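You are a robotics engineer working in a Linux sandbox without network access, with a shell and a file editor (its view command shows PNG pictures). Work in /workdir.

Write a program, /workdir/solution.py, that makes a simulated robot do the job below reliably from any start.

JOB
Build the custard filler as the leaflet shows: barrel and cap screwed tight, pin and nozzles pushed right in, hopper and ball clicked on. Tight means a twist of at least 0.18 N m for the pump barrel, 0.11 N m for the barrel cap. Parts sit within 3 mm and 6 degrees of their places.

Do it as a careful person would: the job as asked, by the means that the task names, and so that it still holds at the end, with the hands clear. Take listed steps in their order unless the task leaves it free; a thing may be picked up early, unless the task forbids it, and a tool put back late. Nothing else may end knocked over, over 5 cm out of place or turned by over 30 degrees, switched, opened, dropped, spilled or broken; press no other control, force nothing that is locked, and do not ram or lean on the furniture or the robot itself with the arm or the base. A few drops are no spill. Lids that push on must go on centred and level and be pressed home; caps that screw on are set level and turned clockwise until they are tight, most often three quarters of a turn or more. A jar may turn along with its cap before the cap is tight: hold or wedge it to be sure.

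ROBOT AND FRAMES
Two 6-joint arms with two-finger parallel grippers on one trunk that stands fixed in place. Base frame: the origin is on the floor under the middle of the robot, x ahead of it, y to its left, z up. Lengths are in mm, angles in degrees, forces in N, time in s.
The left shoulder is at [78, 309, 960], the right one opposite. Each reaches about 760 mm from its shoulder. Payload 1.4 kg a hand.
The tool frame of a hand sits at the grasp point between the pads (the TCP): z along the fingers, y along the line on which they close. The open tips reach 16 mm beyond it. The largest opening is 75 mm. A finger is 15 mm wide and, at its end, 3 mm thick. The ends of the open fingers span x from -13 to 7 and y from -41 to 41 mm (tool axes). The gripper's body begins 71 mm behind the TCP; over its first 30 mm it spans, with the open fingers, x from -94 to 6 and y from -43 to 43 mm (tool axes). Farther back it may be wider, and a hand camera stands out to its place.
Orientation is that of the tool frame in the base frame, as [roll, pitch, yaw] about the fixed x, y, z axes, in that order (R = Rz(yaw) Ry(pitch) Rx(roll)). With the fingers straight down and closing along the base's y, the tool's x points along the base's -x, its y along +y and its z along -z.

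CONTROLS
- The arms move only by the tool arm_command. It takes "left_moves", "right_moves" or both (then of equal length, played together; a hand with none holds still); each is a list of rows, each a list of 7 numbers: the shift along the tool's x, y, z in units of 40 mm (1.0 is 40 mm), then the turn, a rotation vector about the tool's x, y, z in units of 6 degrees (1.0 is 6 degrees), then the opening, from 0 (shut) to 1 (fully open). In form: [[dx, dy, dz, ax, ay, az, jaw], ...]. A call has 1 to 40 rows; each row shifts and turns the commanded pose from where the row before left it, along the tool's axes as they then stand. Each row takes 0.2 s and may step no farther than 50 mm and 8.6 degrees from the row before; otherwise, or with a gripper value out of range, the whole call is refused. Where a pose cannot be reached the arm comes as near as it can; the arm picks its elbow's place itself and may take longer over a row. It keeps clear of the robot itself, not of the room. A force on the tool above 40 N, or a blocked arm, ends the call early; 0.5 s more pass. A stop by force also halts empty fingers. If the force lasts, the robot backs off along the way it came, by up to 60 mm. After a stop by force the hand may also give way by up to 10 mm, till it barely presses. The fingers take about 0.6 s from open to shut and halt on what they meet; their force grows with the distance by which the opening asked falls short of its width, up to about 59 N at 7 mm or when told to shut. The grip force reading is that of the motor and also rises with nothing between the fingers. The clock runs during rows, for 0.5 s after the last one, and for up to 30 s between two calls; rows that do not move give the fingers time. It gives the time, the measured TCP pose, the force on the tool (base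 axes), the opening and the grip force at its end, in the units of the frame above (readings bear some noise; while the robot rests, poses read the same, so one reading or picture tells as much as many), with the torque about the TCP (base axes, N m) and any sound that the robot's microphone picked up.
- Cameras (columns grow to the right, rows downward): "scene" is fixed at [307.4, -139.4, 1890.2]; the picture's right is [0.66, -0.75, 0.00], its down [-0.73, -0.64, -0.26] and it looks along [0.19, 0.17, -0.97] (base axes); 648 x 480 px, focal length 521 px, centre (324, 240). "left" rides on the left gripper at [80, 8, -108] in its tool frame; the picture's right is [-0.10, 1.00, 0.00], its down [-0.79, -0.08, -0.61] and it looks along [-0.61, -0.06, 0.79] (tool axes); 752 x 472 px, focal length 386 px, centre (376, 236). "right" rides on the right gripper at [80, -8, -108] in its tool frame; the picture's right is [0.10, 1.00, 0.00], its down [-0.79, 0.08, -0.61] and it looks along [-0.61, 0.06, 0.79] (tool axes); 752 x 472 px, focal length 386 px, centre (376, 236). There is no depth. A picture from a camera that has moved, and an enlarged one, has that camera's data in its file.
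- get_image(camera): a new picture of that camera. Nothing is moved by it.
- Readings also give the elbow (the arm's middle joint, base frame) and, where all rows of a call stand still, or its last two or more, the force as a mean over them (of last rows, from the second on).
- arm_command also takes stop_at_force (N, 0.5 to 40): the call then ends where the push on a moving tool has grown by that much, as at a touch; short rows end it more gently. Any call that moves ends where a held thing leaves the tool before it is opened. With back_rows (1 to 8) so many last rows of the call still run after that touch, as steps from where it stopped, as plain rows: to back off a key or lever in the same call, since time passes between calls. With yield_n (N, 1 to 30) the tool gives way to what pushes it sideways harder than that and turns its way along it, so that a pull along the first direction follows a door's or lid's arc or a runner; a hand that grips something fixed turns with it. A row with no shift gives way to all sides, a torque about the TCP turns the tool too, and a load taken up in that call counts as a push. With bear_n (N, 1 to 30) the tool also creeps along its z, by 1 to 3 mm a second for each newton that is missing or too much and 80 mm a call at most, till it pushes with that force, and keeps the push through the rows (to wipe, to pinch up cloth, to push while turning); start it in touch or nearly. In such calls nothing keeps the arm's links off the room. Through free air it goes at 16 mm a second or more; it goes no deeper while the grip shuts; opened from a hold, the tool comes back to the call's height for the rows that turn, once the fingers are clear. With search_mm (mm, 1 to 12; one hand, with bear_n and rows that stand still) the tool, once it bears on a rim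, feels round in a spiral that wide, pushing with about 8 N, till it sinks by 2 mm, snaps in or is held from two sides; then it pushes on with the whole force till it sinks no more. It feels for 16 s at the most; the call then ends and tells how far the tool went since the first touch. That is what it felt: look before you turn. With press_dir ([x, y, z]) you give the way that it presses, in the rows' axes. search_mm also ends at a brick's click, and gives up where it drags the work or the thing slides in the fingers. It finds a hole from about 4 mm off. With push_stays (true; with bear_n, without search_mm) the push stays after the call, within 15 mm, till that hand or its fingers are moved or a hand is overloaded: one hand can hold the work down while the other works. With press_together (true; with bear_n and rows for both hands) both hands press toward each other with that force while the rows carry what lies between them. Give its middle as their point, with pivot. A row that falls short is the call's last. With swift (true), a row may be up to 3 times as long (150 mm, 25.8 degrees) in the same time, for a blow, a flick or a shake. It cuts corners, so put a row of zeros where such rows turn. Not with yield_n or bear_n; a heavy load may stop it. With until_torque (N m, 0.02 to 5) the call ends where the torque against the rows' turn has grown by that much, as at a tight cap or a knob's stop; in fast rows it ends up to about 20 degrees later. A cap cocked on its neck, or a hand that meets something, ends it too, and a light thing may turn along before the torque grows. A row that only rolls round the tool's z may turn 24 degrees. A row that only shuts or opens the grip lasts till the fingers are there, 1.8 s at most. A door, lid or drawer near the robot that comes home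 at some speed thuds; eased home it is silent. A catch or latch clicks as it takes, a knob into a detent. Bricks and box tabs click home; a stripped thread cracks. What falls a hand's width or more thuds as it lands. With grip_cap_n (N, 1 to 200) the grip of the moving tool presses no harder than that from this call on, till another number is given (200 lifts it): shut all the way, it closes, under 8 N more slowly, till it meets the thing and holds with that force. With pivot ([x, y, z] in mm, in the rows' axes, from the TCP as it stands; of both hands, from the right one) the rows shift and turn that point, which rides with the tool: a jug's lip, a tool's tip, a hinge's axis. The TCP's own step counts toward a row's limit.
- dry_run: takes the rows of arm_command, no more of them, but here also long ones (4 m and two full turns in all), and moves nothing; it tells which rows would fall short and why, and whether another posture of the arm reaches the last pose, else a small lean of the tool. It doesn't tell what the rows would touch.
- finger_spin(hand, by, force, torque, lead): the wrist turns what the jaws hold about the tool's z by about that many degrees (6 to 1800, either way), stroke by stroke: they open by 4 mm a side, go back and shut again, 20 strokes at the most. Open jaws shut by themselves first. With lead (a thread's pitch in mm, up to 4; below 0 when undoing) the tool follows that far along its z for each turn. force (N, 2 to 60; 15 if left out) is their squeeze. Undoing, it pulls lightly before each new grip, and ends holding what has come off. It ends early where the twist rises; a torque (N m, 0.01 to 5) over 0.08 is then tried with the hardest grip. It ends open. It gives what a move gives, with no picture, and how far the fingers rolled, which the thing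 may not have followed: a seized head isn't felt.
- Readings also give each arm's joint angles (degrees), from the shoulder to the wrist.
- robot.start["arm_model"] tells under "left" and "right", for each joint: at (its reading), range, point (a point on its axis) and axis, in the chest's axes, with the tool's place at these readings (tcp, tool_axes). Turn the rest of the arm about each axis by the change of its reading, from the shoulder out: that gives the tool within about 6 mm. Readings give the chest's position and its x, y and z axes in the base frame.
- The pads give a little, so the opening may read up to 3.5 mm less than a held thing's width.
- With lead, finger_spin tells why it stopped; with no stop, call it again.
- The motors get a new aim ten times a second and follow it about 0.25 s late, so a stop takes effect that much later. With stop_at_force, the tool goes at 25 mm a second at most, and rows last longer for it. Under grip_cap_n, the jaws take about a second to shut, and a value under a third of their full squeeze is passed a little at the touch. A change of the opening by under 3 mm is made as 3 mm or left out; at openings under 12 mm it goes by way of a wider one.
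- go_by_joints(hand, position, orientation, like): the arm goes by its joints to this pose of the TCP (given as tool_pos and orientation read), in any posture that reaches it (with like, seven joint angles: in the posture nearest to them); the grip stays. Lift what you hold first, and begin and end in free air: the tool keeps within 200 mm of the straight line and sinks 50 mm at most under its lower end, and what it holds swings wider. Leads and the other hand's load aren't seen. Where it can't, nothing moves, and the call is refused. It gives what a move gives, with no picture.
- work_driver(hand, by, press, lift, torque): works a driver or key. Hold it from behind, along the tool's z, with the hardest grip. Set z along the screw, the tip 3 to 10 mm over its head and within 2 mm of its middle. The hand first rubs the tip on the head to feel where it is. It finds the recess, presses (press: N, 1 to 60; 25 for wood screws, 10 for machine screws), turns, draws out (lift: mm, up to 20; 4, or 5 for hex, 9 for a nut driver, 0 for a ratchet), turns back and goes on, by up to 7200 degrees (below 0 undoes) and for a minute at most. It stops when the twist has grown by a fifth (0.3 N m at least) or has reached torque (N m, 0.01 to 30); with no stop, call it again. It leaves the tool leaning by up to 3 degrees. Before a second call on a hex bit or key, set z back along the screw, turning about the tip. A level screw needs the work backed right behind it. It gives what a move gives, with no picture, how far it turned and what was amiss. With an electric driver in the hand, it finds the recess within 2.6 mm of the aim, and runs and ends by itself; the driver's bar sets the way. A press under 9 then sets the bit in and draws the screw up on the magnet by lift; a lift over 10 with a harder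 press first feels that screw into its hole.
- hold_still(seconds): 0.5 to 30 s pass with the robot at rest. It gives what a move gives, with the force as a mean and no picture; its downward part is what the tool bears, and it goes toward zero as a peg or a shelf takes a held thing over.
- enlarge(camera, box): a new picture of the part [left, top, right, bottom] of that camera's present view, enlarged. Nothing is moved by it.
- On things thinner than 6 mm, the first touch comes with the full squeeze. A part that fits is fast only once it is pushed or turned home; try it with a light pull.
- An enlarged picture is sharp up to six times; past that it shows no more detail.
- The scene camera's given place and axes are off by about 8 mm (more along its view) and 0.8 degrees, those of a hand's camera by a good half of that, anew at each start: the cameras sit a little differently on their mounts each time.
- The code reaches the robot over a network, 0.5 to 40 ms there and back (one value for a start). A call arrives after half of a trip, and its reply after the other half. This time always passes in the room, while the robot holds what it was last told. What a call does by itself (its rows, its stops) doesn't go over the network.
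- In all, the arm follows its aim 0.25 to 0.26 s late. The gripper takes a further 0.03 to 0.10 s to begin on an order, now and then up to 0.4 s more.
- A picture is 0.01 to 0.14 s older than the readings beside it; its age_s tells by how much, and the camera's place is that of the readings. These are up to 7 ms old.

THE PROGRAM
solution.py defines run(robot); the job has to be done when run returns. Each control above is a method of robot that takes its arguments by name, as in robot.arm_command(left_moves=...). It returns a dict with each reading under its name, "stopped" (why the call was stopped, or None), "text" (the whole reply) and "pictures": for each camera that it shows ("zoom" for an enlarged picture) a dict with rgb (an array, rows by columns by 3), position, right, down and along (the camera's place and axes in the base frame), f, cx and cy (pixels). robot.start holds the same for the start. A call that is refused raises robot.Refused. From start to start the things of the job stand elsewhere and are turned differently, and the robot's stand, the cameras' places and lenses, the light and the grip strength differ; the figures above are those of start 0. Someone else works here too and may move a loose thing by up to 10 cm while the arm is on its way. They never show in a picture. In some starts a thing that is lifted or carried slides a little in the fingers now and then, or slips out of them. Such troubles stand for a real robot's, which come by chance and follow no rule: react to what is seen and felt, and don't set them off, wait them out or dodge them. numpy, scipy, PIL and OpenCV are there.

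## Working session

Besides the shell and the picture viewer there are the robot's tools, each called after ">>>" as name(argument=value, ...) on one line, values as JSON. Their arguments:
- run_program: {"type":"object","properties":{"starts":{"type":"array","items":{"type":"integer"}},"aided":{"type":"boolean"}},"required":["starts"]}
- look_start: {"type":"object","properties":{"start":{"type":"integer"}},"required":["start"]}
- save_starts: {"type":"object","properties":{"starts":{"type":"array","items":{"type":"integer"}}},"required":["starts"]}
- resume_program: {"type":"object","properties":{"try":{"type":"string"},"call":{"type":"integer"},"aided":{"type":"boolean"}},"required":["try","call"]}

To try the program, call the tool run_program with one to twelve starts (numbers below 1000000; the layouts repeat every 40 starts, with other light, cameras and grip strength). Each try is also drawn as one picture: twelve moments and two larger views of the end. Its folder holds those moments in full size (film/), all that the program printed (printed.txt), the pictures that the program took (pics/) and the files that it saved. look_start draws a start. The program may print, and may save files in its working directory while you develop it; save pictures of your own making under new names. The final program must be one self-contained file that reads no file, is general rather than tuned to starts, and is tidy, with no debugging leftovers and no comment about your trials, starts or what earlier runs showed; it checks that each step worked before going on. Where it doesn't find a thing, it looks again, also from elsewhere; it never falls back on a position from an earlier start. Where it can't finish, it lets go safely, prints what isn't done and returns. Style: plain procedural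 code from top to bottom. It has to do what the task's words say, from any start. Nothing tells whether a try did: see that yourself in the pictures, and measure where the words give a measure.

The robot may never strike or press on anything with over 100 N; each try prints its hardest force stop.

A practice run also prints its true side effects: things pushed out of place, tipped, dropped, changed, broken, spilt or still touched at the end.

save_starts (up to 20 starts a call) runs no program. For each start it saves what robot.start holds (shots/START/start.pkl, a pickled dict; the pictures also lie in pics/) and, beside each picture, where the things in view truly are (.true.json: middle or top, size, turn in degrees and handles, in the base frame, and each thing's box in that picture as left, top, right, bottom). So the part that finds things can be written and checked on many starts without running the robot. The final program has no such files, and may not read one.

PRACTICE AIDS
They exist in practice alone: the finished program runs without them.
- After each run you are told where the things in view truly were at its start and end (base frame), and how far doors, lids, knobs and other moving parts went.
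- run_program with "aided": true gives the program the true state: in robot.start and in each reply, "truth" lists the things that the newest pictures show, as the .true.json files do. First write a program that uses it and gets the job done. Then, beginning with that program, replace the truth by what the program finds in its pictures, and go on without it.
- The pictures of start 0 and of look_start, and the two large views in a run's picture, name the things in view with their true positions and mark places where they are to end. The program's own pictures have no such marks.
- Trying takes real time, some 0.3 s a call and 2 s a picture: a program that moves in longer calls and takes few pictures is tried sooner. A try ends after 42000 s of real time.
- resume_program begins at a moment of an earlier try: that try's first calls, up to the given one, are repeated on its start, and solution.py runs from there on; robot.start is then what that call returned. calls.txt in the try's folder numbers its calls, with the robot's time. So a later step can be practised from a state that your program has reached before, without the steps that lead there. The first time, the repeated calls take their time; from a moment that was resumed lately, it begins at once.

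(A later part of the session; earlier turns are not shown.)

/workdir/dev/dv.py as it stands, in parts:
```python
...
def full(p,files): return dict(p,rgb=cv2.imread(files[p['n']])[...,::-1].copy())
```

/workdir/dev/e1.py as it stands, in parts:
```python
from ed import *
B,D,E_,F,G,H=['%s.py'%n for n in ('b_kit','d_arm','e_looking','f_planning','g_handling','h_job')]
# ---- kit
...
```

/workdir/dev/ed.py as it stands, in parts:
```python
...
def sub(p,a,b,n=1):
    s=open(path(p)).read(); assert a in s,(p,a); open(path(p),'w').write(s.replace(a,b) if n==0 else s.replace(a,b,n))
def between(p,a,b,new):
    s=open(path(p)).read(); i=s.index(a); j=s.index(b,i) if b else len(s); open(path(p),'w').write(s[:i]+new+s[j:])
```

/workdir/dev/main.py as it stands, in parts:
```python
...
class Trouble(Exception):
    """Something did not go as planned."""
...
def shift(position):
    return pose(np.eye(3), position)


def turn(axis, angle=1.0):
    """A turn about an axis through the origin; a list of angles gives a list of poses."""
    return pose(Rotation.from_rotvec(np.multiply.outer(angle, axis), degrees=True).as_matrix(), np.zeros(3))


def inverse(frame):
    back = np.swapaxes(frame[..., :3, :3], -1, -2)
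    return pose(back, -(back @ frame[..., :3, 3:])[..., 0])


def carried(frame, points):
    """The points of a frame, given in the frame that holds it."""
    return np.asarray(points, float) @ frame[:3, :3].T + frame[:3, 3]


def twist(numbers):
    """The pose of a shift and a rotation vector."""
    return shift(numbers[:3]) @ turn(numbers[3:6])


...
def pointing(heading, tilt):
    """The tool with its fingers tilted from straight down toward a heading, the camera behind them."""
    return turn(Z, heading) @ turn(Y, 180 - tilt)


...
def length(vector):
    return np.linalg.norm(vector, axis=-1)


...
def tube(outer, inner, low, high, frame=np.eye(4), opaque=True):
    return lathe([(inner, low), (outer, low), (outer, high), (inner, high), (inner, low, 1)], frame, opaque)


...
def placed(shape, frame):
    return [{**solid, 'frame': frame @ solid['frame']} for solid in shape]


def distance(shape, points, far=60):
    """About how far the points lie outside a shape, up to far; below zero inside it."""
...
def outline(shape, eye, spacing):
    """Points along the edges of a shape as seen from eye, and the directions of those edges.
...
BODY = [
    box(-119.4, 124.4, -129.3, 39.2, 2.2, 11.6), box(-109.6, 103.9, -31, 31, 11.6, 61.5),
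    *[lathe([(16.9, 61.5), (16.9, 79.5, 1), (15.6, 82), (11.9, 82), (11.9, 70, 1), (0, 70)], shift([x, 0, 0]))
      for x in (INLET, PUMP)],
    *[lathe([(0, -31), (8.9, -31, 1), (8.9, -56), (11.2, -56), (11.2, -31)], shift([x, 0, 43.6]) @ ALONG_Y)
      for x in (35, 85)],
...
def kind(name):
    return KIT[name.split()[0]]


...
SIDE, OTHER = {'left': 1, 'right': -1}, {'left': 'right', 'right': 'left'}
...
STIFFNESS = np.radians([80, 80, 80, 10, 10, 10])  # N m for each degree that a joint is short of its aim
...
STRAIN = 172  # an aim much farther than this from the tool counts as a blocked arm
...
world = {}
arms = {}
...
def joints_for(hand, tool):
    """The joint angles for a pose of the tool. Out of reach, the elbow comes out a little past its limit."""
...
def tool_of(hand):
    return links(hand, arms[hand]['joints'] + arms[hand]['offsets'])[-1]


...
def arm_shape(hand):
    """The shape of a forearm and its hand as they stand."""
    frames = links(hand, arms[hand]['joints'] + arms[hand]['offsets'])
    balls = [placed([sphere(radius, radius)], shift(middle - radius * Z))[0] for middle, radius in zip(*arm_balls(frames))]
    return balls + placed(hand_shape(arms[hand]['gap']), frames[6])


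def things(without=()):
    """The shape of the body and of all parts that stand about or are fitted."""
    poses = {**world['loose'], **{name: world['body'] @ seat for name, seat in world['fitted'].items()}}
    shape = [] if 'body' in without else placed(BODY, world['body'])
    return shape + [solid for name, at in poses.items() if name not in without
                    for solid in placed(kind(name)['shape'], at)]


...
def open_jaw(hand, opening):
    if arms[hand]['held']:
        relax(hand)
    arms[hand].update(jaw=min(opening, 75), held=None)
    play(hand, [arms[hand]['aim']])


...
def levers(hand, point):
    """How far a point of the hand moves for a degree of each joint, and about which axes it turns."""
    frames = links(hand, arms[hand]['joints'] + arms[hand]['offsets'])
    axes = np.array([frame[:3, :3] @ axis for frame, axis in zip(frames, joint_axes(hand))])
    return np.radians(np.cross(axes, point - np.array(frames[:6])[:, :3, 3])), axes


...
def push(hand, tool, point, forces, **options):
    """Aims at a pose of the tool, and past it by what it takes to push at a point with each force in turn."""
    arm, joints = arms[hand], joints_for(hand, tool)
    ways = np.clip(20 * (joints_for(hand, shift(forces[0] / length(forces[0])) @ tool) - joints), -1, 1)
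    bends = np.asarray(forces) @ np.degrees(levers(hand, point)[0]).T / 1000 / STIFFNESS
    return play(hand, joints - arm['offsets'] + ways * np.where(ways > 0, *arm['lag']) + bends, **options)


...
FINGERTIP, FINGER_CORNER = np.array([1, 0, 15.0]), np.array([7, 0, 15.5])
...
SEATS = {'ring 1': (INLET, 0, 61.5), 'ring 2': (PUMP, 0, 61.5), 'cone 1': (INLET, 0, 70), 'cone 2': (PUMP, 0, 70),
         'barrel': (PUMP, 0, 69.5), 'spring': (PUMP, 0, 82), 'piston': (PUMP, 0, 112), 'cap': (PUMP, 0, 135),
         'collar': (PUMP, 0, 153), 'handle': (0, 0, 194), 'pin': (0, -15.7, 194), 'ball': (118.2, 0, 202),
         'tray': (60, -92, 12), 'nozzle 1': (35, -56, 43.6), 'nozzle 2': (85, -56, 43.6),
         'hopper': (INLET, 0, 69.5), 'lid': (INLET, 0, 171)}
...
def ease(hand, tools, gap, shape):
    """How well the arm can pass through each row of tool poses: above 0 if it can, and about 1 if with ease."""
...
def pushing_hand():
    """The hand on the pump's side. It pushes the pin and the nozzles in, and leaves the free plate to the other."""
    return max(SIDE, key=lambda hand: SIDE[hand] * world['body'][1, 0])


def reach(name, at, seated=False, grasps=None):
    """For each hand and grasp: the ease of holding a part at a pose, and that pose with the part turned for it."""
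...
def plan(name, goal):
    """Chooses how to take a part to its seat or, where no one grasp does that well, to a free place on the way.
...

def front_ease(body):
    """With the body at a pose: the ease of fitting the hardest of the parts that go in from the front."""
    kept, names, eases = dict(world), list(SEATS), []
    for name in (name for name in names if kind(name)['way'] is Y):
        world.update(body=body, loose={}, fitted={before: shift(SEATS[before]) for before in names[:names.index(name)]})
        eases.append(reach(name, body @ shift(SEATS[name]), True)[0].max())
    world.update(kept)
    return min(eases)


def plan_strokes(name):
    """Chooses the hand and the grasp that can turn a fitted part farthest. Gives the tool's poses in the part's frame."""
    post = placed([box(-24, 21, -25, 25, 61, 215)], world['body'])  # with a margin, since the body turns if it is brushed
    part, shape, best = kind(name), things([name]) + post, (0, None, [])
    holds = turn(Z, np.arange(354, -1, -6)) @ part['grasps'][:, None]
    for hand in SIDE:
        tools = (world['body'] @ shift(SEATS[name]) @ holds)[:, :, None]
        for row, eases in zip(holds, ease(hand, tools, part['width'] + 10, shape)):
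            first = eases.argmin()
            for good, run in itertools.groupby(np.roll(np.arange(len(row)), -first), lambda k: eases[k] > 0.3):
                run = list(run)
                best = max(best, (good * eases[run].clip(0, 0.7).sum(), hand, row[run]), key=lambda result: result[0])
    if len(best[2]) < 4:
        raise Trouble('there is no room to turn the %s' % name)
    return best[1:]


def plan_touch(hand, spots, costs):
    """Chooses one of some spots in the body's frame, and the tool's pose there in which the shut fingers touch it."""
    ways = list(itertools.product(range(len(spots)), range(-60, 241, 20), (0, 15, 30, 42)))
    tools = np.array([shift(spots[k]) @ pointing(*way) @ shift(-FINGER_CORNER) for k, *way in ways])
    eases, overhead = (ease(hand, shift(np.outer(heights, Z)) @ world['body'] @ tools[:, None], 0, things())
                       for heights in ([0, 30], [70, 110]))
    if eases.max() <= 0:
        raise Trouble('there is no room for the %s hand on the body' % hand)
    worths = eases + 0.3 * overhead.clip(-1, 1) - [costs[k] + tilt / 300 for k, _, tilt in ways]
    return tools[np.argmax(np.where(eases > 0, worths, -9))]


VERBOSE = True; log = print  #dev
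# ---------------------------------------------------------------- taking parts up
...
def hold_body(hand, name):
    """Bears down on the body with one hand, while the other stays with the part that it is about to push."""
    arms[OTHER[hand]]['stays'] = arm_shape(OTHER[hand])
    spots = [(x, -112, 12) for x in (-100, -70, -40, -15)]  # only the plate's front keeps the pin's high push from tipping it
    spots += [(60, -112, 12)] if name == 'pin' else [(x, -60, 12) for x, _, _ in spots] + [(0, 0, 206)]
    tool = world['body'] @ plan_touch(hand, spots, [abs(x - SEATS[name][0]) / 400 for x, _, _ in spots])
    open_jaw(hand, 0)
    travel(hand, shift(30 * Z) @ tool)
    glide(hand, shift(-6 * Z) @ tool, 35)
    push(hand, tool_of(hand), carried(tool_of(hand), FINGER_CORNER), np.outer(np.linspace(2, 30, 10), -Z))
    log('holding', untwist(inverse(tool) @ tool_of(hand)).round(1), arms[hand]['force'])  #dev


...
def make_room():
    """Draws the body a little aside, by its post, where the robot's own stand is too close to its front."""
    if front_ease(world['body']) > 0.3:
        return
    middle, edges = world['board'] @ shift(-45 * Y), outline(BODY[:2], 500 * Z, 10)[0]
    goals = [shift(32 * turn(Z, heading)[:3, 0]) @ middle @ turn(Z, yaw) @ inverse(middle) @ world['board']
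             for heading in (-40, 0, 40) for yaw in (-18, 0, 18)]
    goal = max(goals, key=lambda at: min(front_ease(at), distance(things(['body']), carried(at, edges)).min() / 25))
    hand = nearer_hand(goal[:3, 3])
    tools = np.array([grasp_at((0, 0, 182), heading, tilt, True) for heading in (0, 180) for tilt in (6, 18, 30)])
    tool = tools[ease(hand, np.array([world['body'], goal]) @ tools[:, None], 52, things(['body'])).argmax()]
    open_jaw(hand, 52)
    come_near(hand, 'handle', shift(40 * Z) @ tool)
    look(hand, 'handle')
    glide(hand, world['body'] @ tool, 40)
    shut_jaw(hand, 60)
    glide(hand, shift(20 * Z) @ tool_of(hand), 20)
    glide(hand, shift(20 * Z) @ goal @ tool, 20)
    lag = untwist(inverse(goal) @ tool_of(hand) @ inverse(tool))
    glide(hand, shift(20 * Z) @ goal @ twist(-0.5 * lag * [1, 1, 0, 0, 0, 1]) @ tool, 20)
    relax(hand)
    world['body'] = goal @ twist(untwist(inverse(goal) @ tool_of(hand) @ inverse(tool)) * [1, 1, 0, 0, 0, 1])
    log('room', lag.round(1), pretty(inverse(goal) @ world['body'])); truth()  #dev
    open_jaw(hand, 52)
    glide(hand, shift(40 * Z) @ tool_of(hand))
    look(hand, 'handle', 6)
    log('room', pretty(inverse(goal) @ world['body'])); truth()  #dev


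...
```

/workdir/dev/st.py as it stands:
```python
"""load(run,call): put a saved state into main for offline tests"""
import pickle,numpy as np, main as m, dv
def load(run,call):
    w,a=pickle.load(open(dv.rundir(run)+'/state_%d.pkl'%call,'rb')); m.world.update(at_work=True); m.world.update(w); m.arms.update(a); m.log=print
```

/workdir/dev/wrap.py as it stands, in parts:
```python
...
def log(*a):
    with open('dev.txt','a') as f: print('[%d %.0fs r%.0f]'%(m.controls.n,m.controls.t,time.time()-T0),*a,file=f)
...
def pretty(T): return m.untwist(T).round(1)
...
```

View /workdir/runs/067_start4/pics/000_scene.png

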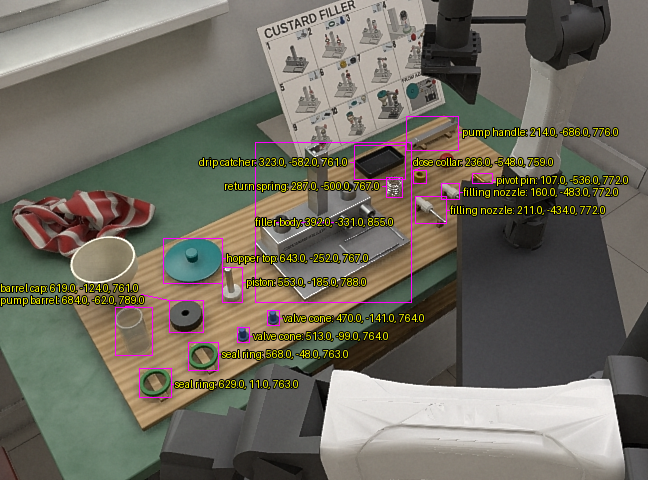

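```bash
cd /workdir/dev; cat lg.sh sm.sh; grep -h -E "holding|PUSH|truth" ../runs/066_start55/dev.txt | tail -60 | cut -c1-220; sed -n 1,200p wrap.py
```

```text
#!/bin/bash
# lg.sh RUN [grep -v pattern]
cat /workdir/runs/$(printf %03d ${1%.*})_start$( [[ $1 == *.* ]] && echo ${1#*.} || echo '*')/dev.txt | grep -v "${2:-    glide}" | sed 's/ r[0-9]*\]/]/; s/  */ /g; s/\[ /[/g; s/ \]/]/g'
#!/bin/bash
# sm.sh RUN : one-line timeline and the troubles of each start of a run
for d in /workdir/runs/$(printf %03d $1)_start*; do echo "== $(basename $d)"; 
grep "STATE" $d/dev.txt | grep -v "entered\|trouble\|STATE set" | sed 's/\[\([0-9]*\) \([0-9]*\)s r[0-9]*\] STATE \(.*\)/\3@\1/' | tr '\n' ' '; echo
grep "TROUBLE\|STOPPED\|Error\|thud\|crack\|Trouble:" $d/dev.txt | cut -c1-140; tail -1 $d/dev.txt | cut -c1-24; done
[1154 1335s r2165] holding [12.1 -5.   3.8  0.8  1.4 -0.4] [ 2.9 -1.9 26.1]
[1158 1340s r2197] PUSH 4 [  0.  -36.4   0.2   0.5  -0.3  -0.2] [-4.37 -0.55  0.15] 27.0
[1162 1346s r2232] PUSH 8 [  0.3 -34.4   0.1   0.2  -0.3  -0. ] [-7.29  0.08 -0.54] 53.0
[1166 1352s r2274] PUSH 12 [  1.3 -21.    1.3  -1.8   0.2   0.7] [-9.94 -0.22 -2.91] 72.0
[1170 1359s r2317] PUSH 16 [ 0.8 -8.9  0.5 -0.4  0.3 -0.1] [-10.6    1.76  -0.29] 100.0
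[1196 1395s r2449] holding [13.9 -5.   4.5  0.6  1.5 -0.6] [ 1.3 -0.8 29. ]
[1200 1401s r2486] PUSH 4 [-0.6 -9.9 -0.2  1.9 -0.  -0.7] [-5.66 -1.43 -1.05] 26.0
[1204 1407s r2524] PUSH 8 [-0.2 -4.  -0.2  0.8  0.  -0.3] [-7.71 -0.65 -1.32] 50.0
[1208 1413s r2561] PUSH 12 [-0.1  1.1 -0.2  1.  -0.2 -0.6] [-11.25   0.64  -0.48] 78.0
[1212 1419s r2604] PUSH 16 [ 0.1  1.1 -0.3  0.8 -0.6 -0.8] [-15.16   1.25  -0.2 ] 109.0
[1257 1474s r2760] PUSH 12 [ 0.1 -0.3  0.5 -2.9 -3.   2.1] [-2.45 -1.29  9.7 ] 71.0
[1361 1591s r3073] holding [11.4 -7.3  5.7  1.   1.  -0.7] [ 2.2 -0.6 27.1]
[1365 1597s r3112] PUSH 4 [ -0.3 -19.9  -0.3  -0.6  -0.6   0.2] [-5.34  0.2   1.32] 26.0
[1369 1603s r3154] PUSH 8 [ -0.3 -18.4  -0.1  -0.3  -0.5  -0. ] [-8.88 -1.08  0.6 ] 48.0
[1373 1609s r3198] PUSH 12 [ -0.4 -16.7   0.1  -0.   -0.4  -0.1] [-12.54  -0.94   0.25] 71.0
[1377 1615s r3241] PUSH 16 [ -0.2 -10.9  -0.3   0.7  -0.   -0.4] [-14.    -0.07  -0.71] 94.0
[1381 1621s r3284] PUSH 20 [-0.5 -0.3 -0.2  1.2  1.1 -1. ] [-16.65  -0.8   -2.17] 114.0
[1385 1627s r3326] PUSH 24 [-0.3  0.4 -0.2  0.2 -0.4 -0. ] [-25.43  -1.95   0.11] 146.0
[1430 1686s r3522] holding [12.4 -2.7  3.1  0.2  1.6  0.2] [-0.6  0.1 28.1]
[1434 1692s r3560] PUSH 4 [ -0.1 -20.5  -0.1  -0.6  -0.6   0.1] [-5.15 -0.56  2.43] 27.0
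[1438 1698s r3600] PUSH 8 [ -0.2 -19.   -0.2  -0.3  -0.4   0. ] [-8.36  0.04  1.34] 53.0
[1442 1704s r3638] PUSH 12 [  0.  -17.2  -0.    0.1  -0.2  -0. ] [-12.01  -0.66   0.91] 78.0
[1446 1710s r3678] PUSH 16 [  0.  -14.9  -0.2   0.4   0.   -0.1] [-15.65  -0.83  -0.71] 104.0
[1450 1716s r3715] PUSH 20 [ 0.1 -8.4  0.   0.6  0.6 -0.5] [-16.22  -0.55  -3.29] 128.0
[1454 1722s r3752] PUSH 24 [-0.2 -2.5  0.7 -0.5  0.7 -0.7] [-21.22  -1.    -3.6 ] 154.0
[1458 1728s r3790] PUSH 27 [-0.1 -1.8  0.7 -0.4  0.1 -0.1] [-27.8   -1.81   0.42] 177.0
[1560 1839s r4002] PUSH 4 [ 0.6 -0.4  0.9 -0.2  0.1 -0.5] [ 2.84 -0.99  4.94] 23.0
[1564 1842s r4018] PUSH 8 [ 0.8 -0.2  0.8 -0.   0.2 -0.5] [ 2.34 -0.83  8.81] 51.0
[1568 1845s r4033] PUSH 12 [ 0.8 -0.1  0.7  0.1  0.1 -0.5] [-1.18  0.35 11.03] 76.0
"""dev wrapper: logs calls, draws fits, saves state for resuming"""
import os, sys, pickle, time, traceback, glob, json
import numpy as np, cv2
import main as m, dv
class Rob:
    def __init__(s,robot,n=0): s.r=robot; s.start=robot.start; s.Refused=robot.Refused; s.n=n; s.t=robot.start.get('time',0); s.log=[]; s.truth=robot.start.get('truth')
    def __getattr__(s,name):
        def f(**k):
            r=getattr(s.r,name)(**k)
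            if name!='dry_run': s.n+=1
            s.t=r.get('time',s.t)
            if r.get('truth'): s.truth=r['truth']
            if r.get('stopped'): log('STOPPED',r['stopped'])
            for l in r.get('text','').split('\n'):
                if any(w in l for w in ('sound','hear','click','thud','crack','leant')): log('SOUND',l)
            for p in r.get('pictures',{}).values():
                p['n']=s.n
                if name in('get_image','enlarge'): os.makedirs('my',exist_ok=True); cv2.imwrite('my/%d.png'%s.n,p['rgb'][...,::-1],[cv2.IMWRITE_PNG_COMPRESSION,1])
            s.log.append((s.n,name,k,{a:b for a,b in r.items() if a!='pictures'}))
            return r
        return f
T0=time.time()
def log(*a):
    with open('dev.txt','a') as f: print('[%d %.0fs r%.0f]'%(m.controls.n,m.controls.t,time.time()-T0),*a,file=f)
def name_of(shape):
    return 'body' if shape is m.BODY else next((k for k,v in m.KIT.items() if v['shape'] is shape),'other')
def pretty(T): return m.untwist(T).round(1)
FITS=[]; quiet=[0]
def hook():
    fit=m.fit
    def fit2(pictures,shape,guess,frame,spread,blockers=()):
        at,q=fit(pictures,shape,guess,frame,spread,blockers)
        if not quiet[0]:
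            log('  fit',name_of(shape),[p.get('n') for p in pictures],'q %.2f'%q,'d',m.untwist(m.inverse(frame)@at@m.inverse(guess)@frame).round(1))
            FITS.append(([{k:v for k,v in p.items() if k in('n','f','cx','cy','pose','hand')} for p in pictures],name_of(shape),shape,guess,frame,spread,blockers,at,q))
        return at,q
    m.fit=fit2
    for fn in ('search','find_body'):
        def w(f,fn):
            def g(*a,**k):
                quiet[0]+=1
                try: r=f(*a,**k)
                finally: quiet[0]-=1
                log(' ',fn,a[1:2],'%.2f'%r[1],None if r[0] is None else pretty(m.inverse(m.world.get('board',np.eye(4)))@r[0]))
                if a and r[0] is not None and r[1]>0.5: FITS.append(([{k:v for k,v in p.items() if k in('n','f','cx','cy','pose','hand')} for p in a[0]],a[1],m.kind(a[1])['shape'],r[0],r[0],None,m.things([a[1]]),r[0],r[1]))
                return r
            return g
        setattr(m,fn,w(getattr(m,fn),fn))
    m.log=log; m.save=save; m.truth=truth; m.pretty=pretty
def save(tag):
    w={k:v for k,v in m.world.items() if k!='cameras'}; w['cameras']={c:{a:b for a,b in p.items() if a!='rgb'} for c,p in m.world['cameras'].items()}
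    pickle.dump((w,m.arms),open('state_%d.pkl'%m.controls.n,'wb')); log('STATE',tag)
def truth(*names):
    t={}
    for x in m.controls.truth or []: t.setdefault(x['name'],[]).append(x)
    if 'filler body' not in t: return
    b=t['filler body'][0]; B=m.shift(b['centre'])@m.turn(m.Z,b['yaw'])@m.shift([-2.5,45,-103])
    key={'tray':'drip','lid':'hopper top','ball':'ball'}
    names=[key.get(n.split()[0],n.split()[0]) for n in names]
    log('TRUTH body',b['centre'],b['yaw'],b['tilt'],[(x['name'],(m.carried(m.inverse(B),x['centre'])).round().astype(int).tolist(),round(x['yaw']-b['yaw']),x['tilt']) for n in t for x in t[n] if n!='filler body' and abs(m.carried(m.inverse(B),x['centre'])[0])<140 and (not names or any(w in n for w in names))])
def begin(robot,resume=None):
    m.controls=Rob(robot,resume[1] if resume else 0); hook()
    if resume:
        w,a=pickle.load(open(glob.glob('/workdir/runs/%03d_start%s/state_%d.pkl'%(resume[0],resume[2] if len(resume)>2 else '*',resume[1]))[0],'rb')); m.world.update(at_work=True,snaps=0,clicked=set(),cradles=[],body_lost=False,done=list(w['fitted']),body_in_scene=w['board']); m.world.update(w); m.arms.update(a); [(x.setdefault('stays',[]),x.setdefault('lean',np.eye(4))) for x in a.values()]; m.world['body']=m.twist(m.untwist(m.world['body']))
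def end():
    pickle.dump(FITS,open('fits.pkl','wb')); pickle.dump(m.controls.log,open('log.pkl','wb'))
def guarded(f):
    try: f()
    except Exception: log(traceback.format_exc()); print(traceback.format_exc()[-200:])
    finally: end()
NAMES={'ring':'seal ring','cone':'valve cone','barrel':'pump barrel','spring':'return spring','piston':'piston','cap':'barrel cap','collar':'dose collar','handle':'pump handle','pin':'pivot pin','ball':'ball grip','tray':'drip catcher','nozzle':'filling nozzle','hopper':'custard hopper','lid':'hopper top'}
def centre(name):
    p=m.outline(m.kind(name)['shape'],np.array([300.,200,100]),1)[0]; c=(p.min(0)+p.max(0))/2
    if name=='lid': c[2]=15
    return c
def verr_of(tr,name,at):
    """measured minus true centre, body frame; at is in the body frame"""
    b=[x for x in tr or [] if x['name']=='filler body']; c=[x for x in tr or [] if x['name']==NAMES[name.split()[0]]]
    if not b or not c: return ''
    B=m.shift(b[0]['centre'])@m.turn(m.Z,b[0]['yaw'])@m.shift([-2.5,45,-103])
    return min((m.carried(at,centre(name))-m.carried(m.inverse(B),x['centre']) for x in c),key=m.length).round(1)
def verr(name,at): return 'verr %s'%verr_of(m.controls.truth,name,at)
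m.verr=verr
def compare(name,tag):
    at=m.inverse(m.world['body'])@m.world['loose'][name]; tr=m.controls.truth or []
    c=[x for x in tr if x['name']==NAMES[name.split()[0]]]; p=m.carried(m.world['loose'][name],centre(name))
    c=min(c,key=lambda x:m.length(x['centre']-p),default=None); ax=m.world['loose'][name][:3,1 if m.kind(name)['axis'] is m.Y else 2]
    log('CMP',tag,name,'est',p.round(),'tilt',round(np.degrees(np.arccos(ax[2]))),'head',round(np.degrees(np.arctan2(ax[1],ax[0]))),'true',c and (c['centre'],c['tilt'],c['yaw']))
def drop_test(name,where,height,rescue=True):
    log('DROPTEST',name,where,height)
    try:
        hand,place=m.pick(name); arm=m.arms[hand]
        rng=np.random.default_rng(m.controls.n)
        spots=[m.carried(m.world['body'],[x,-80,0]) for x in (-60,-20,60,0)] if where=='plate' else sorted([p[:3,3] for p in m.free_places(name,yaws=(0,))],key=lambda p:m.length(p-m.held_pose(hand)[:3,3])+rng.random()*150)
        for s in spots:
            tool=m.shift(s+height*m.Z-m.held_pose(hand)[:3,3])@m.tool_of(hand); j=m.joints_for(hand,tool)
            if m.room_in_joints(j)>3 and m.clearance(hand,[j],arm['gap'],m.things(),m.load_of(hand))[0]>8: m.travel(hand,tool); break
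        near=m.carried(m.held_pose(hand),m.kind(name)['middle']); log('drop at',near.round())
        m.let_go(hand); save('dropped '+name)
        m.find_again(name,near); compare(name,'found'); save('found '+name)
        for k in range(4*rescue):
            hand,place=m.pick(name)
            if place is None: log('RESCUED',name,k); m.put_aside(hand); break
            m.set_down(hand,place); m.snap(hand); compare(name,'set')
    except Exception:
        log('FAILED',name,traceback.format_exc()[-300:]); save('failed')
        try:
            m.ease_off()
            for hand in m.SIDE:
                if m.arms[hand]['held']: m.let_go(hand)
        except Exception: log(traceback.format_exc()[-300:])
```

```bash
cd /workdir/dev; cp -r src src_v14; cat ed.py; cat > e.py <<'EOF'
from ed import *
between('f_planning','def front_ease(body):','def plan_strokes(name):','''def plan_touch(name):
    """Chooses where the shut fingers of the free hand bear on the body while a part is pushed in.

    Gives the ease of it, and the tool's pose in the body's frame.
    """
    spots = [(x, -115, 12) for x in (-105, -70, -40, -15)]  # only the plate's front keeps the pin's high push from tipping it
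    spots += [(60, -115, 12)] if name == 'pin' else [(x, -60, 12) for x, _, _ in spots] + [(0, 0, 206)]
    ways = list(itertools.product(spots, range(-60, 241, 10), (0, 15, 30, 38, 45)))
    tools = np.array([shift(spot) @ pointing(*way) @ shift(-FINGER_CORNER) for spot, *way in ways])
    eases, overhead = (ease(OTHER[pushing_hand()], shift(np.outer(heights, Z)) @ world['body'] @ tools[:, None], 0, things())
                       for heights in ([0, 30], [70, 110]))
    costs = [abs(spot[0] - SEATS[name][0]) / 400 + tilt / 300 for spot, _, tilt in ways]
    return eases.max(), tools[np.argmax(np.where(eases > 0, eases + 0.3 * overhead.clip(-1, 1) - costs, -9))]


def front_ease(body):
    """With the body at a pose: the ease, for both hands, of fitting the hardest of the parts that go in from the front."""
    kept, names, eases = dict(world), list(SEATS), []
    for name in (name for name in names if kind(name)['way'] is Y):
        world.update(body=body, loose={}, fitted={before: shift(SEATS[before]) for before in names[:names.index(name)]})
        eases.append(reach(name, body @ shift(SEATS[name]), True)[0].max())
    eases.append(plan_touch('pin')[0])
    world.update(kept)
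    return min(eases)


''')
s=open('src/f_planning.py').read()
i=s.rindex('def plan_touch(hand, spots, costs):'); j=s.index('VERBOSE = True')
open('src/f_planning.py','w').write(s[:i]+s[j:])
between('g_handling',"    spots = [(x, -112, 12) for x in (-100, -70, -40, -15)]","    open_jaw(hand, 0)",'''    room, tool = plan_touch(name)
    if room <= 0:
        raise Trouble('there is no room for the %s hand on the body' % hand)
    tool = world['body'] @ tool
''')
sub('g_handling',"""    push(hand, tool_of(hand), carried(tool_of(hand), FINGER_CORNER), np.outer(np.linspace(2, 30, 10), -Z))
""","""    moves = levers(hand, tool[:3, 3])[0]
    give = length(np.degrees(moves[:, 2]) / 1000 / STIFFNESS @ moves)  # mm for each newton
    push(hand, tool_of(hand), carried(tool_of(hand), FINGER_CORNER), np.outer(np.linspace(2, min(30, STRAIN / give), 10), -Z))
""")
sub('g_handling',"log('holding', untwist","log('holding', give, untwist")
sub('h_job',"""    goals = [shift(32 * turn(Z, heading)[:3, 0]) @ middle @ turn(Z, yaw) @ inverse(middle) @ world['board']
             for heading in (-40, 0, 40) for yaw in (-18, 0, 18)]""","""    goals = [shift(36 * turn(Z, heading)[:3, 0]) @ middle @ turn(Z, yaw) @ inverse(middle) @ world['board']
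             for heading in (-45, -15, 15, 45) for yaw in (-16, -8, 0, 8, 16)]""")
EOF
python3 e.py; python3 build.py
cat > t34.py <<'EOF'
import st, sys, time, numpy as np, main as m
from main import *
import wrap
np.set_printoptions(suppress=True,linewidth=200,precision=2)
st.load('65.18',75); m.log=lambda *a:None; m.pretty=wrap.pretty
x,y,yaw=map(float,sys.argv[1:4])
new=shift([x,y,752])@turn(Z,yaw); M=new@inverse(world['board'])
world.update(body=new,board=new,loose={k:M@v for k,v in world['loose'].items()},cradles=placed(world['cradles'],M))
for a in arms.values(): a['held']=None
fe=front_ease(world['body']); print('front',fe,pushing_hand())
if fe<=0.3:
    middle, edges = world['board'] @ shift(-45 * Y), outline(BODY[:2], 500 * Z, 10)[0]
    t0=time.time()
    goals = [shift(36 * turn(Z, heading)[:3, 0]) @ middle @ turn(Z, yaw) @ inverse(middle) @ world['board'] for heading in (-45, -15, 15, 45) for yaw in (-16, -8, 0, 8, 16)]
    v=[min(front_ease(at), distance(things(['body']), carried(at, edges)).min() / 25) for at in goals]; print(np.array(v).reshape(4,5),time.time()-t0); world['body']=goals[int(np.argmax(v))]
if len(sys.argv)>4: world['body']=twist(np.array([*map(float,sys.argv[4:6]),0,0,0,0]))@world['body']@turn(Z,float(sys.argv[6]))
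for name in SEATS:
    goal=world['body']@shift(SEATS[name]); t0=time.time()
    if kind(name)['fit']=='push' or kind(name)['tight']:
      for k in range(3):
        r=plan(name,goal); print(name,'OUT OF REACH') if r is None else print(name,r[0],'tilt',round(np.degrees(np.arccos(-(r[2]@r[1])[2,2]))),'' if r[-1] is None else r[-1][:3,3].round())
        if r is None or r[-1] is None: break
        world['loose'][name]=r[-1]
    del world['loose'][name]
    try:
        if kind(name)['fit']=='push':
            hand=pushing_hand()
            for back in (kind(name)['entry']-5,):
              tool=goal@shift(-back*Y)@inverse(r[3])@r[1]
              J=joints_for(hand,tool); arms[hand]['joints']=J-arms[hand]['offsets']; arms[hand]['gap']=19; arms[OTHER[hand]]['stays']=[]
              arms[hand]['stays']=arm_shape(hand)
              e,t=plan_touch(name); JJ=joints_for(OTHER[hand],world['body']@t)
              print('   push joints',J.round(),'touch',e.round(2),carried(t,FINGER_CORNER),JJ.round())
        world['fitted'][name]=shift(SEATS[name])
        if kind(name)['tight']: h,holds=plan_strokes(name); print('   strokes',h,len(holds))
    except Trouble as e: print('   TROUBLE',e)
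    for a in arms.values(): a['stays']=[]
EOF
time python3 t34.py 410 -362 -136; python3 t34.py 425 -361 -136;  python3 t34.py 404 -377 -136
```

```text
def path(p): return '/workdir/dev/src/'+p+('' if p.endswith('.py') else '.py')
def sub(p,a,b,n=1):
    s=open(path(p)).read(); assert a in s,(p,a); open(path(p),'w').write(s.replace(a,b) if n==0 else s.replace(a,b,n))
def between(p,a,b,new):
    s=open(path(p)).read(); i=s.index(a); j=s.index(b,i) if b else len(s); open(path(p),'w').write(s[:i]+new+s[j:])
front -1.0 right
[[-0.22  0.51  0.48  0.11  0.22]
 [ 0.48  0.64  0.57  0.27  0.11]
 [ 0.72  0.86  0.57  0.27  0.11]
 [ 0.94  0.72  0.48  0.11 -1.  ]] 15.945119857788086
barrel right tilt 54 
   strokes right 12
cap right tilt 34 
   strokes right 19
pin right tilt 29 
   push joints [  4.  10.  98.  63. 110.  64.] touch 0.86 [-105. -115.   12.] [49. 65. 59. 11. 81. -9.]
nozzle 1 right tilt 20 [ 152. -556.  762.]
nozzle 1 right tilt 42 
   push joints [ 20.  18. 131.  29. 132.  79.] touch -1.0 [-105. -115.   12.] [  52.   78.   26.   76.   90. -160.]
nozzle 2 right tilt 50 [ 237. -529.  762.]
nozzle 2 right tilt 43 
   push joints [ 20.  31. 119.  54. 135.  81.] touch -1.0 [-105. -115.   12.] [  52.   78.   26.   76.   90. -160.]
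front 0.11894775743114765 right
[[-1.    0.21  0.62  0.57  0.22]
 [ 0.23  0.5   0.73  0.75  0.57]
 [ 0.64  0.76  0.93  0.75  0.57]
 [ 0.91  0.72  0.75  0.57  0.16]] 16.05967926979065
barrel right tilt 54 
   strokes right 18
cap right tilt 38 
   strokes right 18
pin right tilt 33 
   push joints [  1.  12.  96.  57. 106.  44.] touch 0.93 [-105. -115.   12.] [51. 64. 62.  9. 86. -4.]
nozzle 1 right tilt 20 [ 167. -555.  762.]
nozzle 1 right tilt 42 
   push joints [ 12.  13. 140.   5. 127.  49.] touch 0.27 [-105. -115.   12.] [ 46.  71.  46.  26.  63. -31.]
nozzle 2 right tilt 50 [ 297. -429.  762.]
nozzle 2 right tilt 42 
   push joints [ 14.  23. 131.  25. 140.  47.] touch -1.0 [-105. -115.   12.] [  54.   78.   26.   76.   90. -142.]
front -1.0 right
[[-1.    0.16  0.23 -1.    0.31]
 [ 0.06  0.48  0.57  0.11  0.21]
 [ 0.57  0.75  0.57  0.12 -1.  ]
 [ 0.85  0.59  0.23 -1.   -1.  ]] 15.403102159500122
barrel right tilt 54 
   strokes right 9
cap right tilt 34 
   strokes right 19
pin right tilt 36 
   push joints [  6.   6. 104.  58. 118.  65.] touch 0.63 [-105. -115.   12.] [ 49.  69.  50.  18.  74. -17.]
nozzle 1 right tilt 10 [ 146. -571.  762.]
nozzle 1 right tilt 42 
   push joints [ 17.  16. 134.  25. 132.  76.] touch -1.0 [-105. -115.   12.] [  54.   78.   26.   76.   90. -158.]
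nozzle 2 right tilt 40 [ 231. -544.  762.]
nozzle 2 right tilt 42 
   push joints [ 18.  29. 123.  50. 136.  78.] touch -1.0 [-105. -115.   12.] [  54.   78.   26.   76.   90. -158.]
real	0m32.549s
user	0m56.789s
sys	0m2.233s
```

```bash
cd /workdir/dev; cat >> t34.py <<'EOF'
if 1:
    import cv2
    img=np.full((900,1500,3),255,np.uint8)
    def P(p,view): return (int(450-(p[1]+200)*0.9),int(800-p[0]*1.2)) if view==0 else (int(1200-(p[1]+200)*0.55),int(800-(p[2]-700)*1.2))
    def draw(shape,col):
        for v in (0,1):
            for p in outline(shape,np.array([400,-300,5000.]),4)[0]: cv2.circle(img,P(p,v),0,col,-1)
    world['fitted'].pop('hopper'); world['fitted'].pop('lid')
    draw(things(),(0,0,0)); draw(STAND[:1]+STAND[2:],(128,128,128))
    print('tool in body',wrap.pretty(inverse(world['body'])@tool),(inverse(world['body'])@tool)[:3,:3])
    draw(arm_shape('right'),(0,0,255))
    arms['right']['stays']=[tube(1,0,0,1)]; arms['left']['stays']=[]
    e,t=plan_touch('pin'); arms['left']['joints']=joints_for('left',world['body']@t)-arms['left']['offsets']; arms['left']['gap']=0
    draw(arm_shape('left'),(255,0,0))
    cv2.imwrite('/workdir/view/m.png',img)
EOF
python3 t34.py 410 -362 -136 | tail -4
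```

```text
   push joints [ 20.  31. 119.  54. 135.  81.] touch -1.0 [-105. -115.   12.] [  52.   78.   26.   76.   90. -160.]
tool in body [  80.3  -92.3   51.7 -101.2   82.3   10.6] [[ 0.33 -0.87  0.37]
 [-0.74  0.    0.67]
 [-0.58 -0.5  -0.64]]
```

View /workdir/view/m.png

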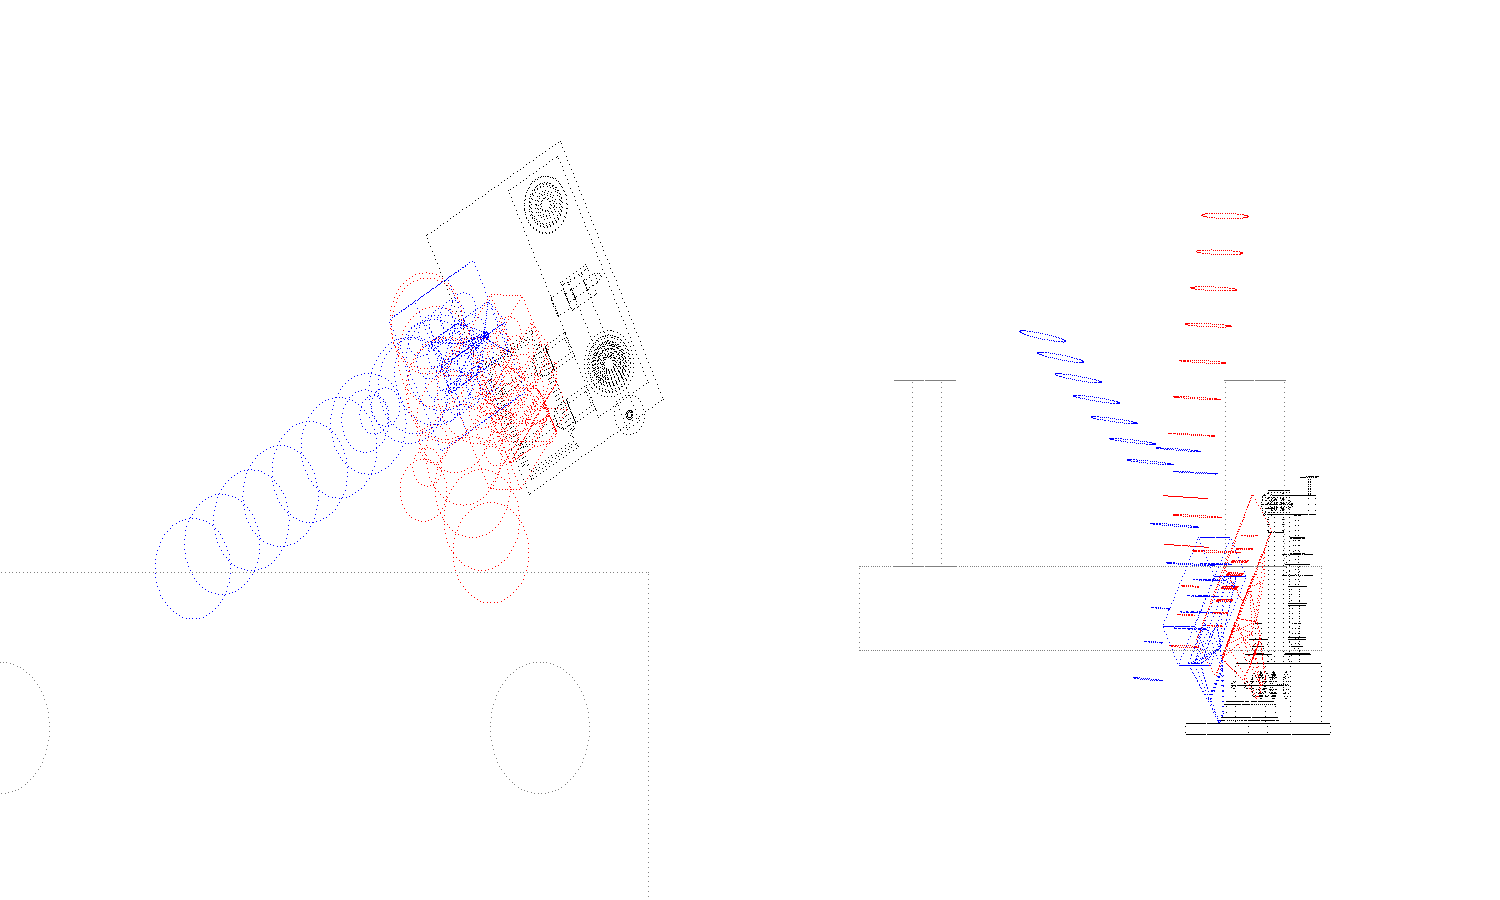

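```bash
cd /workdir/dev; cat > t35.py <<'EOF'
import st, sys, time, numpy as np, main as m
from main import *
import wrap
np.set_printoptions(suppress=True,linewidth=200,precision=2)
st.load('65.18',75); m.log=lambda *a:None; m.pretty=wrap.pretty
x,y,yaw=map(float,sys.argv[1:4])
new=shift([x,y,752])@turn(Z,yaw); M=new@inverse(world['board'])
world.update(body=new,board=new,loose={},cradles=[])
for a in arms.values(): a['held']=None
middle = world['board'] @ shift(-45 * Y)
names=list(SEATS)
for heading,yaw in eval(sys.argv[4]):
  world['body']=shift(40 * turn(Z, heading)[:3, 0]) @ middle @ turn(Z, yaw) @ inverse(middle) @ world['board']
  print(heading,yaw,wrap.pretty(world['body']))
  for name in ('nozzle 1','nozzle 2'):
    part=kind(name); world['fitted']={b: shift(SEATS[b]) for b in names[:names.index(name)]}
    at=world['body']@shift(SEATS[name]); steps=np.outer([0,33],-at[:3,:3]@Y)
    print(' ',name)
    for g in (6,9,11):
      row=''
      for roll in (-40,-30,-20,-10,0,10,20,30):
        tools=shift(steps)@at@turn(Y,roll)@part['grasps'][g]
        e=ease('right',tools[None],28,things([name]))[0]; t=-1
        if e>0:
            arms['right']['joints']=joints_for('right',shift(steps[1]*0.55)@tools[0])-arms['right']['offsets']; arms['right']['gap']=19
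            arms['right']['stays']=arm_shape('right'); t=plan_touch(name)[0]; arms['right']['stays']=[]
        row+=' %3d:%4.1f/%4.1f'%(roll,e,t)
      print('    tilt',-2+4*g,row)
EOF
time python3 t35.py 410 -362 -136 "[(45,-16),(15,-16),(30,-8),(15,0),(45,0)]"
```

```text
45 -16 [ 428.2 -341.1  752.    -0.    -0.  -152. ]
  nozzle 1
    tilt 22  -40:-1.0/-1.0 -30:-1.0/-1.0 -20:-0.6/-1.0 -10:-0.8/-1.0   0:-0.9/-1.0  10:-1.2/-1.0  20:-1.2/-1.0  30:-1.2/-1.0
    tilt 34  -40: 0.3/-1.0 -30: 0.1/-1.0 -20: 0.1/-1.0 -10: 0.1/-1.0   0:-0.4/-1.0  10:-0.6/-1.0  20:-0.5/-1.0  30:-0.5/-1.0
    tilt 42  -40: 0.6/-1.0 -30: 0.9/-1.0 -20: 1.1/-1.0 -10: 1.1/-1.0   0: 0.9/-0.3  10: 0.4/ 0.8  20: 0.5/ 0.9  30: 0.2/ 0.9
  nozzle 2
    tilt 22  -40:-0.9/-1.0 -30:-0.9/-1.0 -20:-0.9/-1.0 -10:-0.9/-1.0   0:-0.7/-1.0  10:-0.9/-1.0  20:-0.8/-1.0  30:-1.1/-1.0
    tilt 34  -40: 0.1/-1.0 -30:-0.2/-1.0 -20:-0.6/-1.0 -10:-0.6/-1.0   0:-0.7/-1.0  10:-0.4/-1.0  20:-0.6/-1.0  30:-1.0/-1.0
    tilt 42  -40: 0.2/-1.0 -30: 0.9/-1.0 -20: 0.4/-1.0 -10: 0.5/ 0.7   0: 0.3/ 0.9  10: 0.8/ 1.0  20:-0.8/-1.0  30:-1.0/-1.0
15 -16 [ 438.5 -359.   752.    -0.    -0.  -152. ]
  nozzle 1
    tilt 22  -40:-1.0/-1.0 -30:-1.0/-1.0 -20:-0.6/-1.0 -10:-0.8/-1.0   0:-0.9/-1.0  10:-1.2/-1.0  20:-1.2/-1.0  30:-1.2/-1.0
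    tilt 34  -40: 0.3/-1.0 -30: 0.1/-1.0 -20: 0.1/-1.0 -10: 0.1/-1.0   0:-0.4/-1.0  10:-0.6/-1.0  20:-0.5/-1.0  30:-0.5/-1.0
    tilt 42  -40: 0.6/-1.0 -30: 0.9/-1.0 -20: 1.1/-1.0 -10: 1.1/-1.0   0: 0.9/-0.4  10: 0.4/ 0.5  20: 0.5/ 0.6  30: 0.4/ 0.6
  nozzle 2
    tilt 22  -40:-0.9/-1.0 -30:-0.9/-1.0 -20:-0.9/-1.0 -10:-0.9/-1.0   0:-0.7/-1.0  10:-0.9/-1.0  20:-0.8/-1.0  30:-1.0/-1.0
    tilt 34  -40: 0.1/-1.0 -30:-0.2/-1.0 -20:-0.6/-1.0 -10:-0.6/-1.0   0:-0.7/-1.0  10:-0.4/-1.0  20:-0.5/-1.0  30:-1.0/-1.0
    tilt 42  -40: 0.2/-1.0 -30: 0.9/-1.0 -20: 0.4/-1.0 -10: 0.5/ 0.4   0: 0.4/ 0.6  10: 0.8/ 0.7  20:-0.9/-1.0  30:-1.0/-1.0
30 -8 [ 439.8 -346.   752.    -0.    -0.  -144. ]
  nozzle 1
    tilt 22  -40:-1.0/-1.0 -30:-1.0/-1.0 -20:-0.6/-1.0 -10:-0.8/-1.0   0:-0.9/-1.0  10:-1.2/-1.0  20:-1.2/-1.0  30:-1.2/-1.0
    tilt 34  -40: 0.3/-1.0 -30: 0.1/-1.0 -20: 0.1/-1.0 -10: 0.2/-1.0   0:-0.4/-1.0  10:-0.6/-1.0  20:-0.5/-1.0  30:-0.5/-1.0
    tilt 42  -40: 0.6/-1.0 -30: 0.9/-1.0 -20: 1.1/-1.0 -10: 1.1/-1.0   0: 0.9/ 0.3  10: 0.4/ 0.9  20: 0.5/ 1.0  30:-0.1/-1.0
  nozzle 2
    tilt 22  -40:-0.9/-1.0 -30:-0.9/-1.0 -20:-0.9/-1.0 -10:-0.9/-1.0   0:-0.7/-1.0  10:-0.9/-1.0  20:-0.8/-1.0  30:-1.1/-1.0
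    tilt 34  -40: 0.1/-1.0 -30:-0.2/-1.0 -20:-0.6/-1.0 -10:-0.6/-1.0   0:-0.7/-1.0  10:-0.4/-1.0  20:-0.7/-1.0  30:-1.0/-1.0
    tilt 42  -40: 0.2/-1.0 -30: 0.9/-1.0 -20: 0.4/-1.0 -10: 0.5/ 0.9   0: 0.3/ 1.0  10:-0.1/-1.0  20:-1.3/-1.0  30:-1.0/-1.0
15 0 [ 448.6 -351.6  752.    -0.    -0.  -136. ]
  nozzle 1
    tilt 22  -40:-1.0/-1.0 -30:-1.0/-1.0 -20:-0.6/-1.0 -10:-0.8/-1.0   0:-0.9/-1.0  10:-1.2/-1.0  20:-1.2/-1.0  30:-1.2/-1.0
    tilt 34  -40: 0.4/-1.0 -30: 0.1/-1.0 -20: 0.2/-1.0 -10: 0.1/-0.0   0:-0.4/-1.0  10:-0.6/-1.0  20:-0.5/-1.0  30:-0.5/-1.0
    tilt 42  -40: 0.6/-1.0 -30: 0.9/-1.0 -20: 1.1/-1.0 -10: 1.1/-0.9   0: 0.8/ 0.7  10: 0.3/ 1.0  20: 0.5/ 1.0  30:-0.5/-1.0
  nozzle 2
    tilt 22  -40:-0.9/-1.0 -30:-0.9/-1.0 -20:-1.2/-1.0 -10:-1.0/-1.0   0:-0.7/-1.0  10:-0.9/-1.0  20:-0.8/-1.0  30:-1.4/-1.0
    tilt 34  -40: 0.1/-1.0 -30:-0.2/-1.0 -20:-0.6/-1.0 -10:-0.6/-1.0   0:-0.7/-1.0  10:-0.4/-1.0  20:-0.9/-1.0  30:-1.7/-1.0
    tilt 42  -40: 0.2/-1.0 -30: 0.9/-1.0 -20: 0.4/ 0.1 -10: 0.3/ 1.0   0:-0.2/-1.0  10:-0.8/-1.0  20:-1.6/-1.0  30:-1.0/-1.0
45 0 [ 438.3 -333.7  752.    -0.    -0.  -136. ]
  nozzle 1
    tilt 22  -40:-1.0/-1.0 -30:-1.0/-1.0 -20:-0.6/-1.0 -10:-0.8/-1.0   0:-0.9/-1.0  10:-1.2/-1.0  20:-1.2/-1.0  30:-1.2/-1.0
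    tilt 34  -40: 0.3/-1.0 -30: 0.1/-1.0 -20: 0.2/-1.0 -10: 0.1/-0.1   0:-0.4/-1.0  10:-0.6/-1.0  20:-0.5/-1.0  30:-0.8/-1.0
    tilt 42  -40: 0.6/-1.0 -30: 0.9/-1.0 -20: 1.1/-1.0 -10: 1.1/-1.0   0: 0.8/ 0.7  10: 0.3/ 1.1  20:-0.0/-1.0  30:-1.2/-1.0
  nozzle 2
    tilt 22  -40:-0.9/-1.0 -30:-0.9/-1.0 -20:-1.0/-1.0 -10:-0.9/-1.0   0:-0.7/-1.0  10:-0.9/-1.0  20:-1.4/-1.0  30:-2.2/-1.0
    tilt 34  -40: 0.1/-1.0 -30:-0.2/-1.0 -20:-0.6/-1.0 -10:-0.6/-1.0   0:-0.7/-1.0  10:-1.2/-1.0  20:-1.8/-1.0  30:-1.0/-1.0
    tilt 42  -40: 0.2/-1.0 -30: 0.2/-1.0 -20:-0.3/-1.0 -10:-0.6/-1.0   0:-1.0/-1.0  10:-1.4/-1.0  20:-1.0/-1.0  30:-1.0/-1.0
real	0m14.672s
user	0m27.389s
sys	0m0.495s
```

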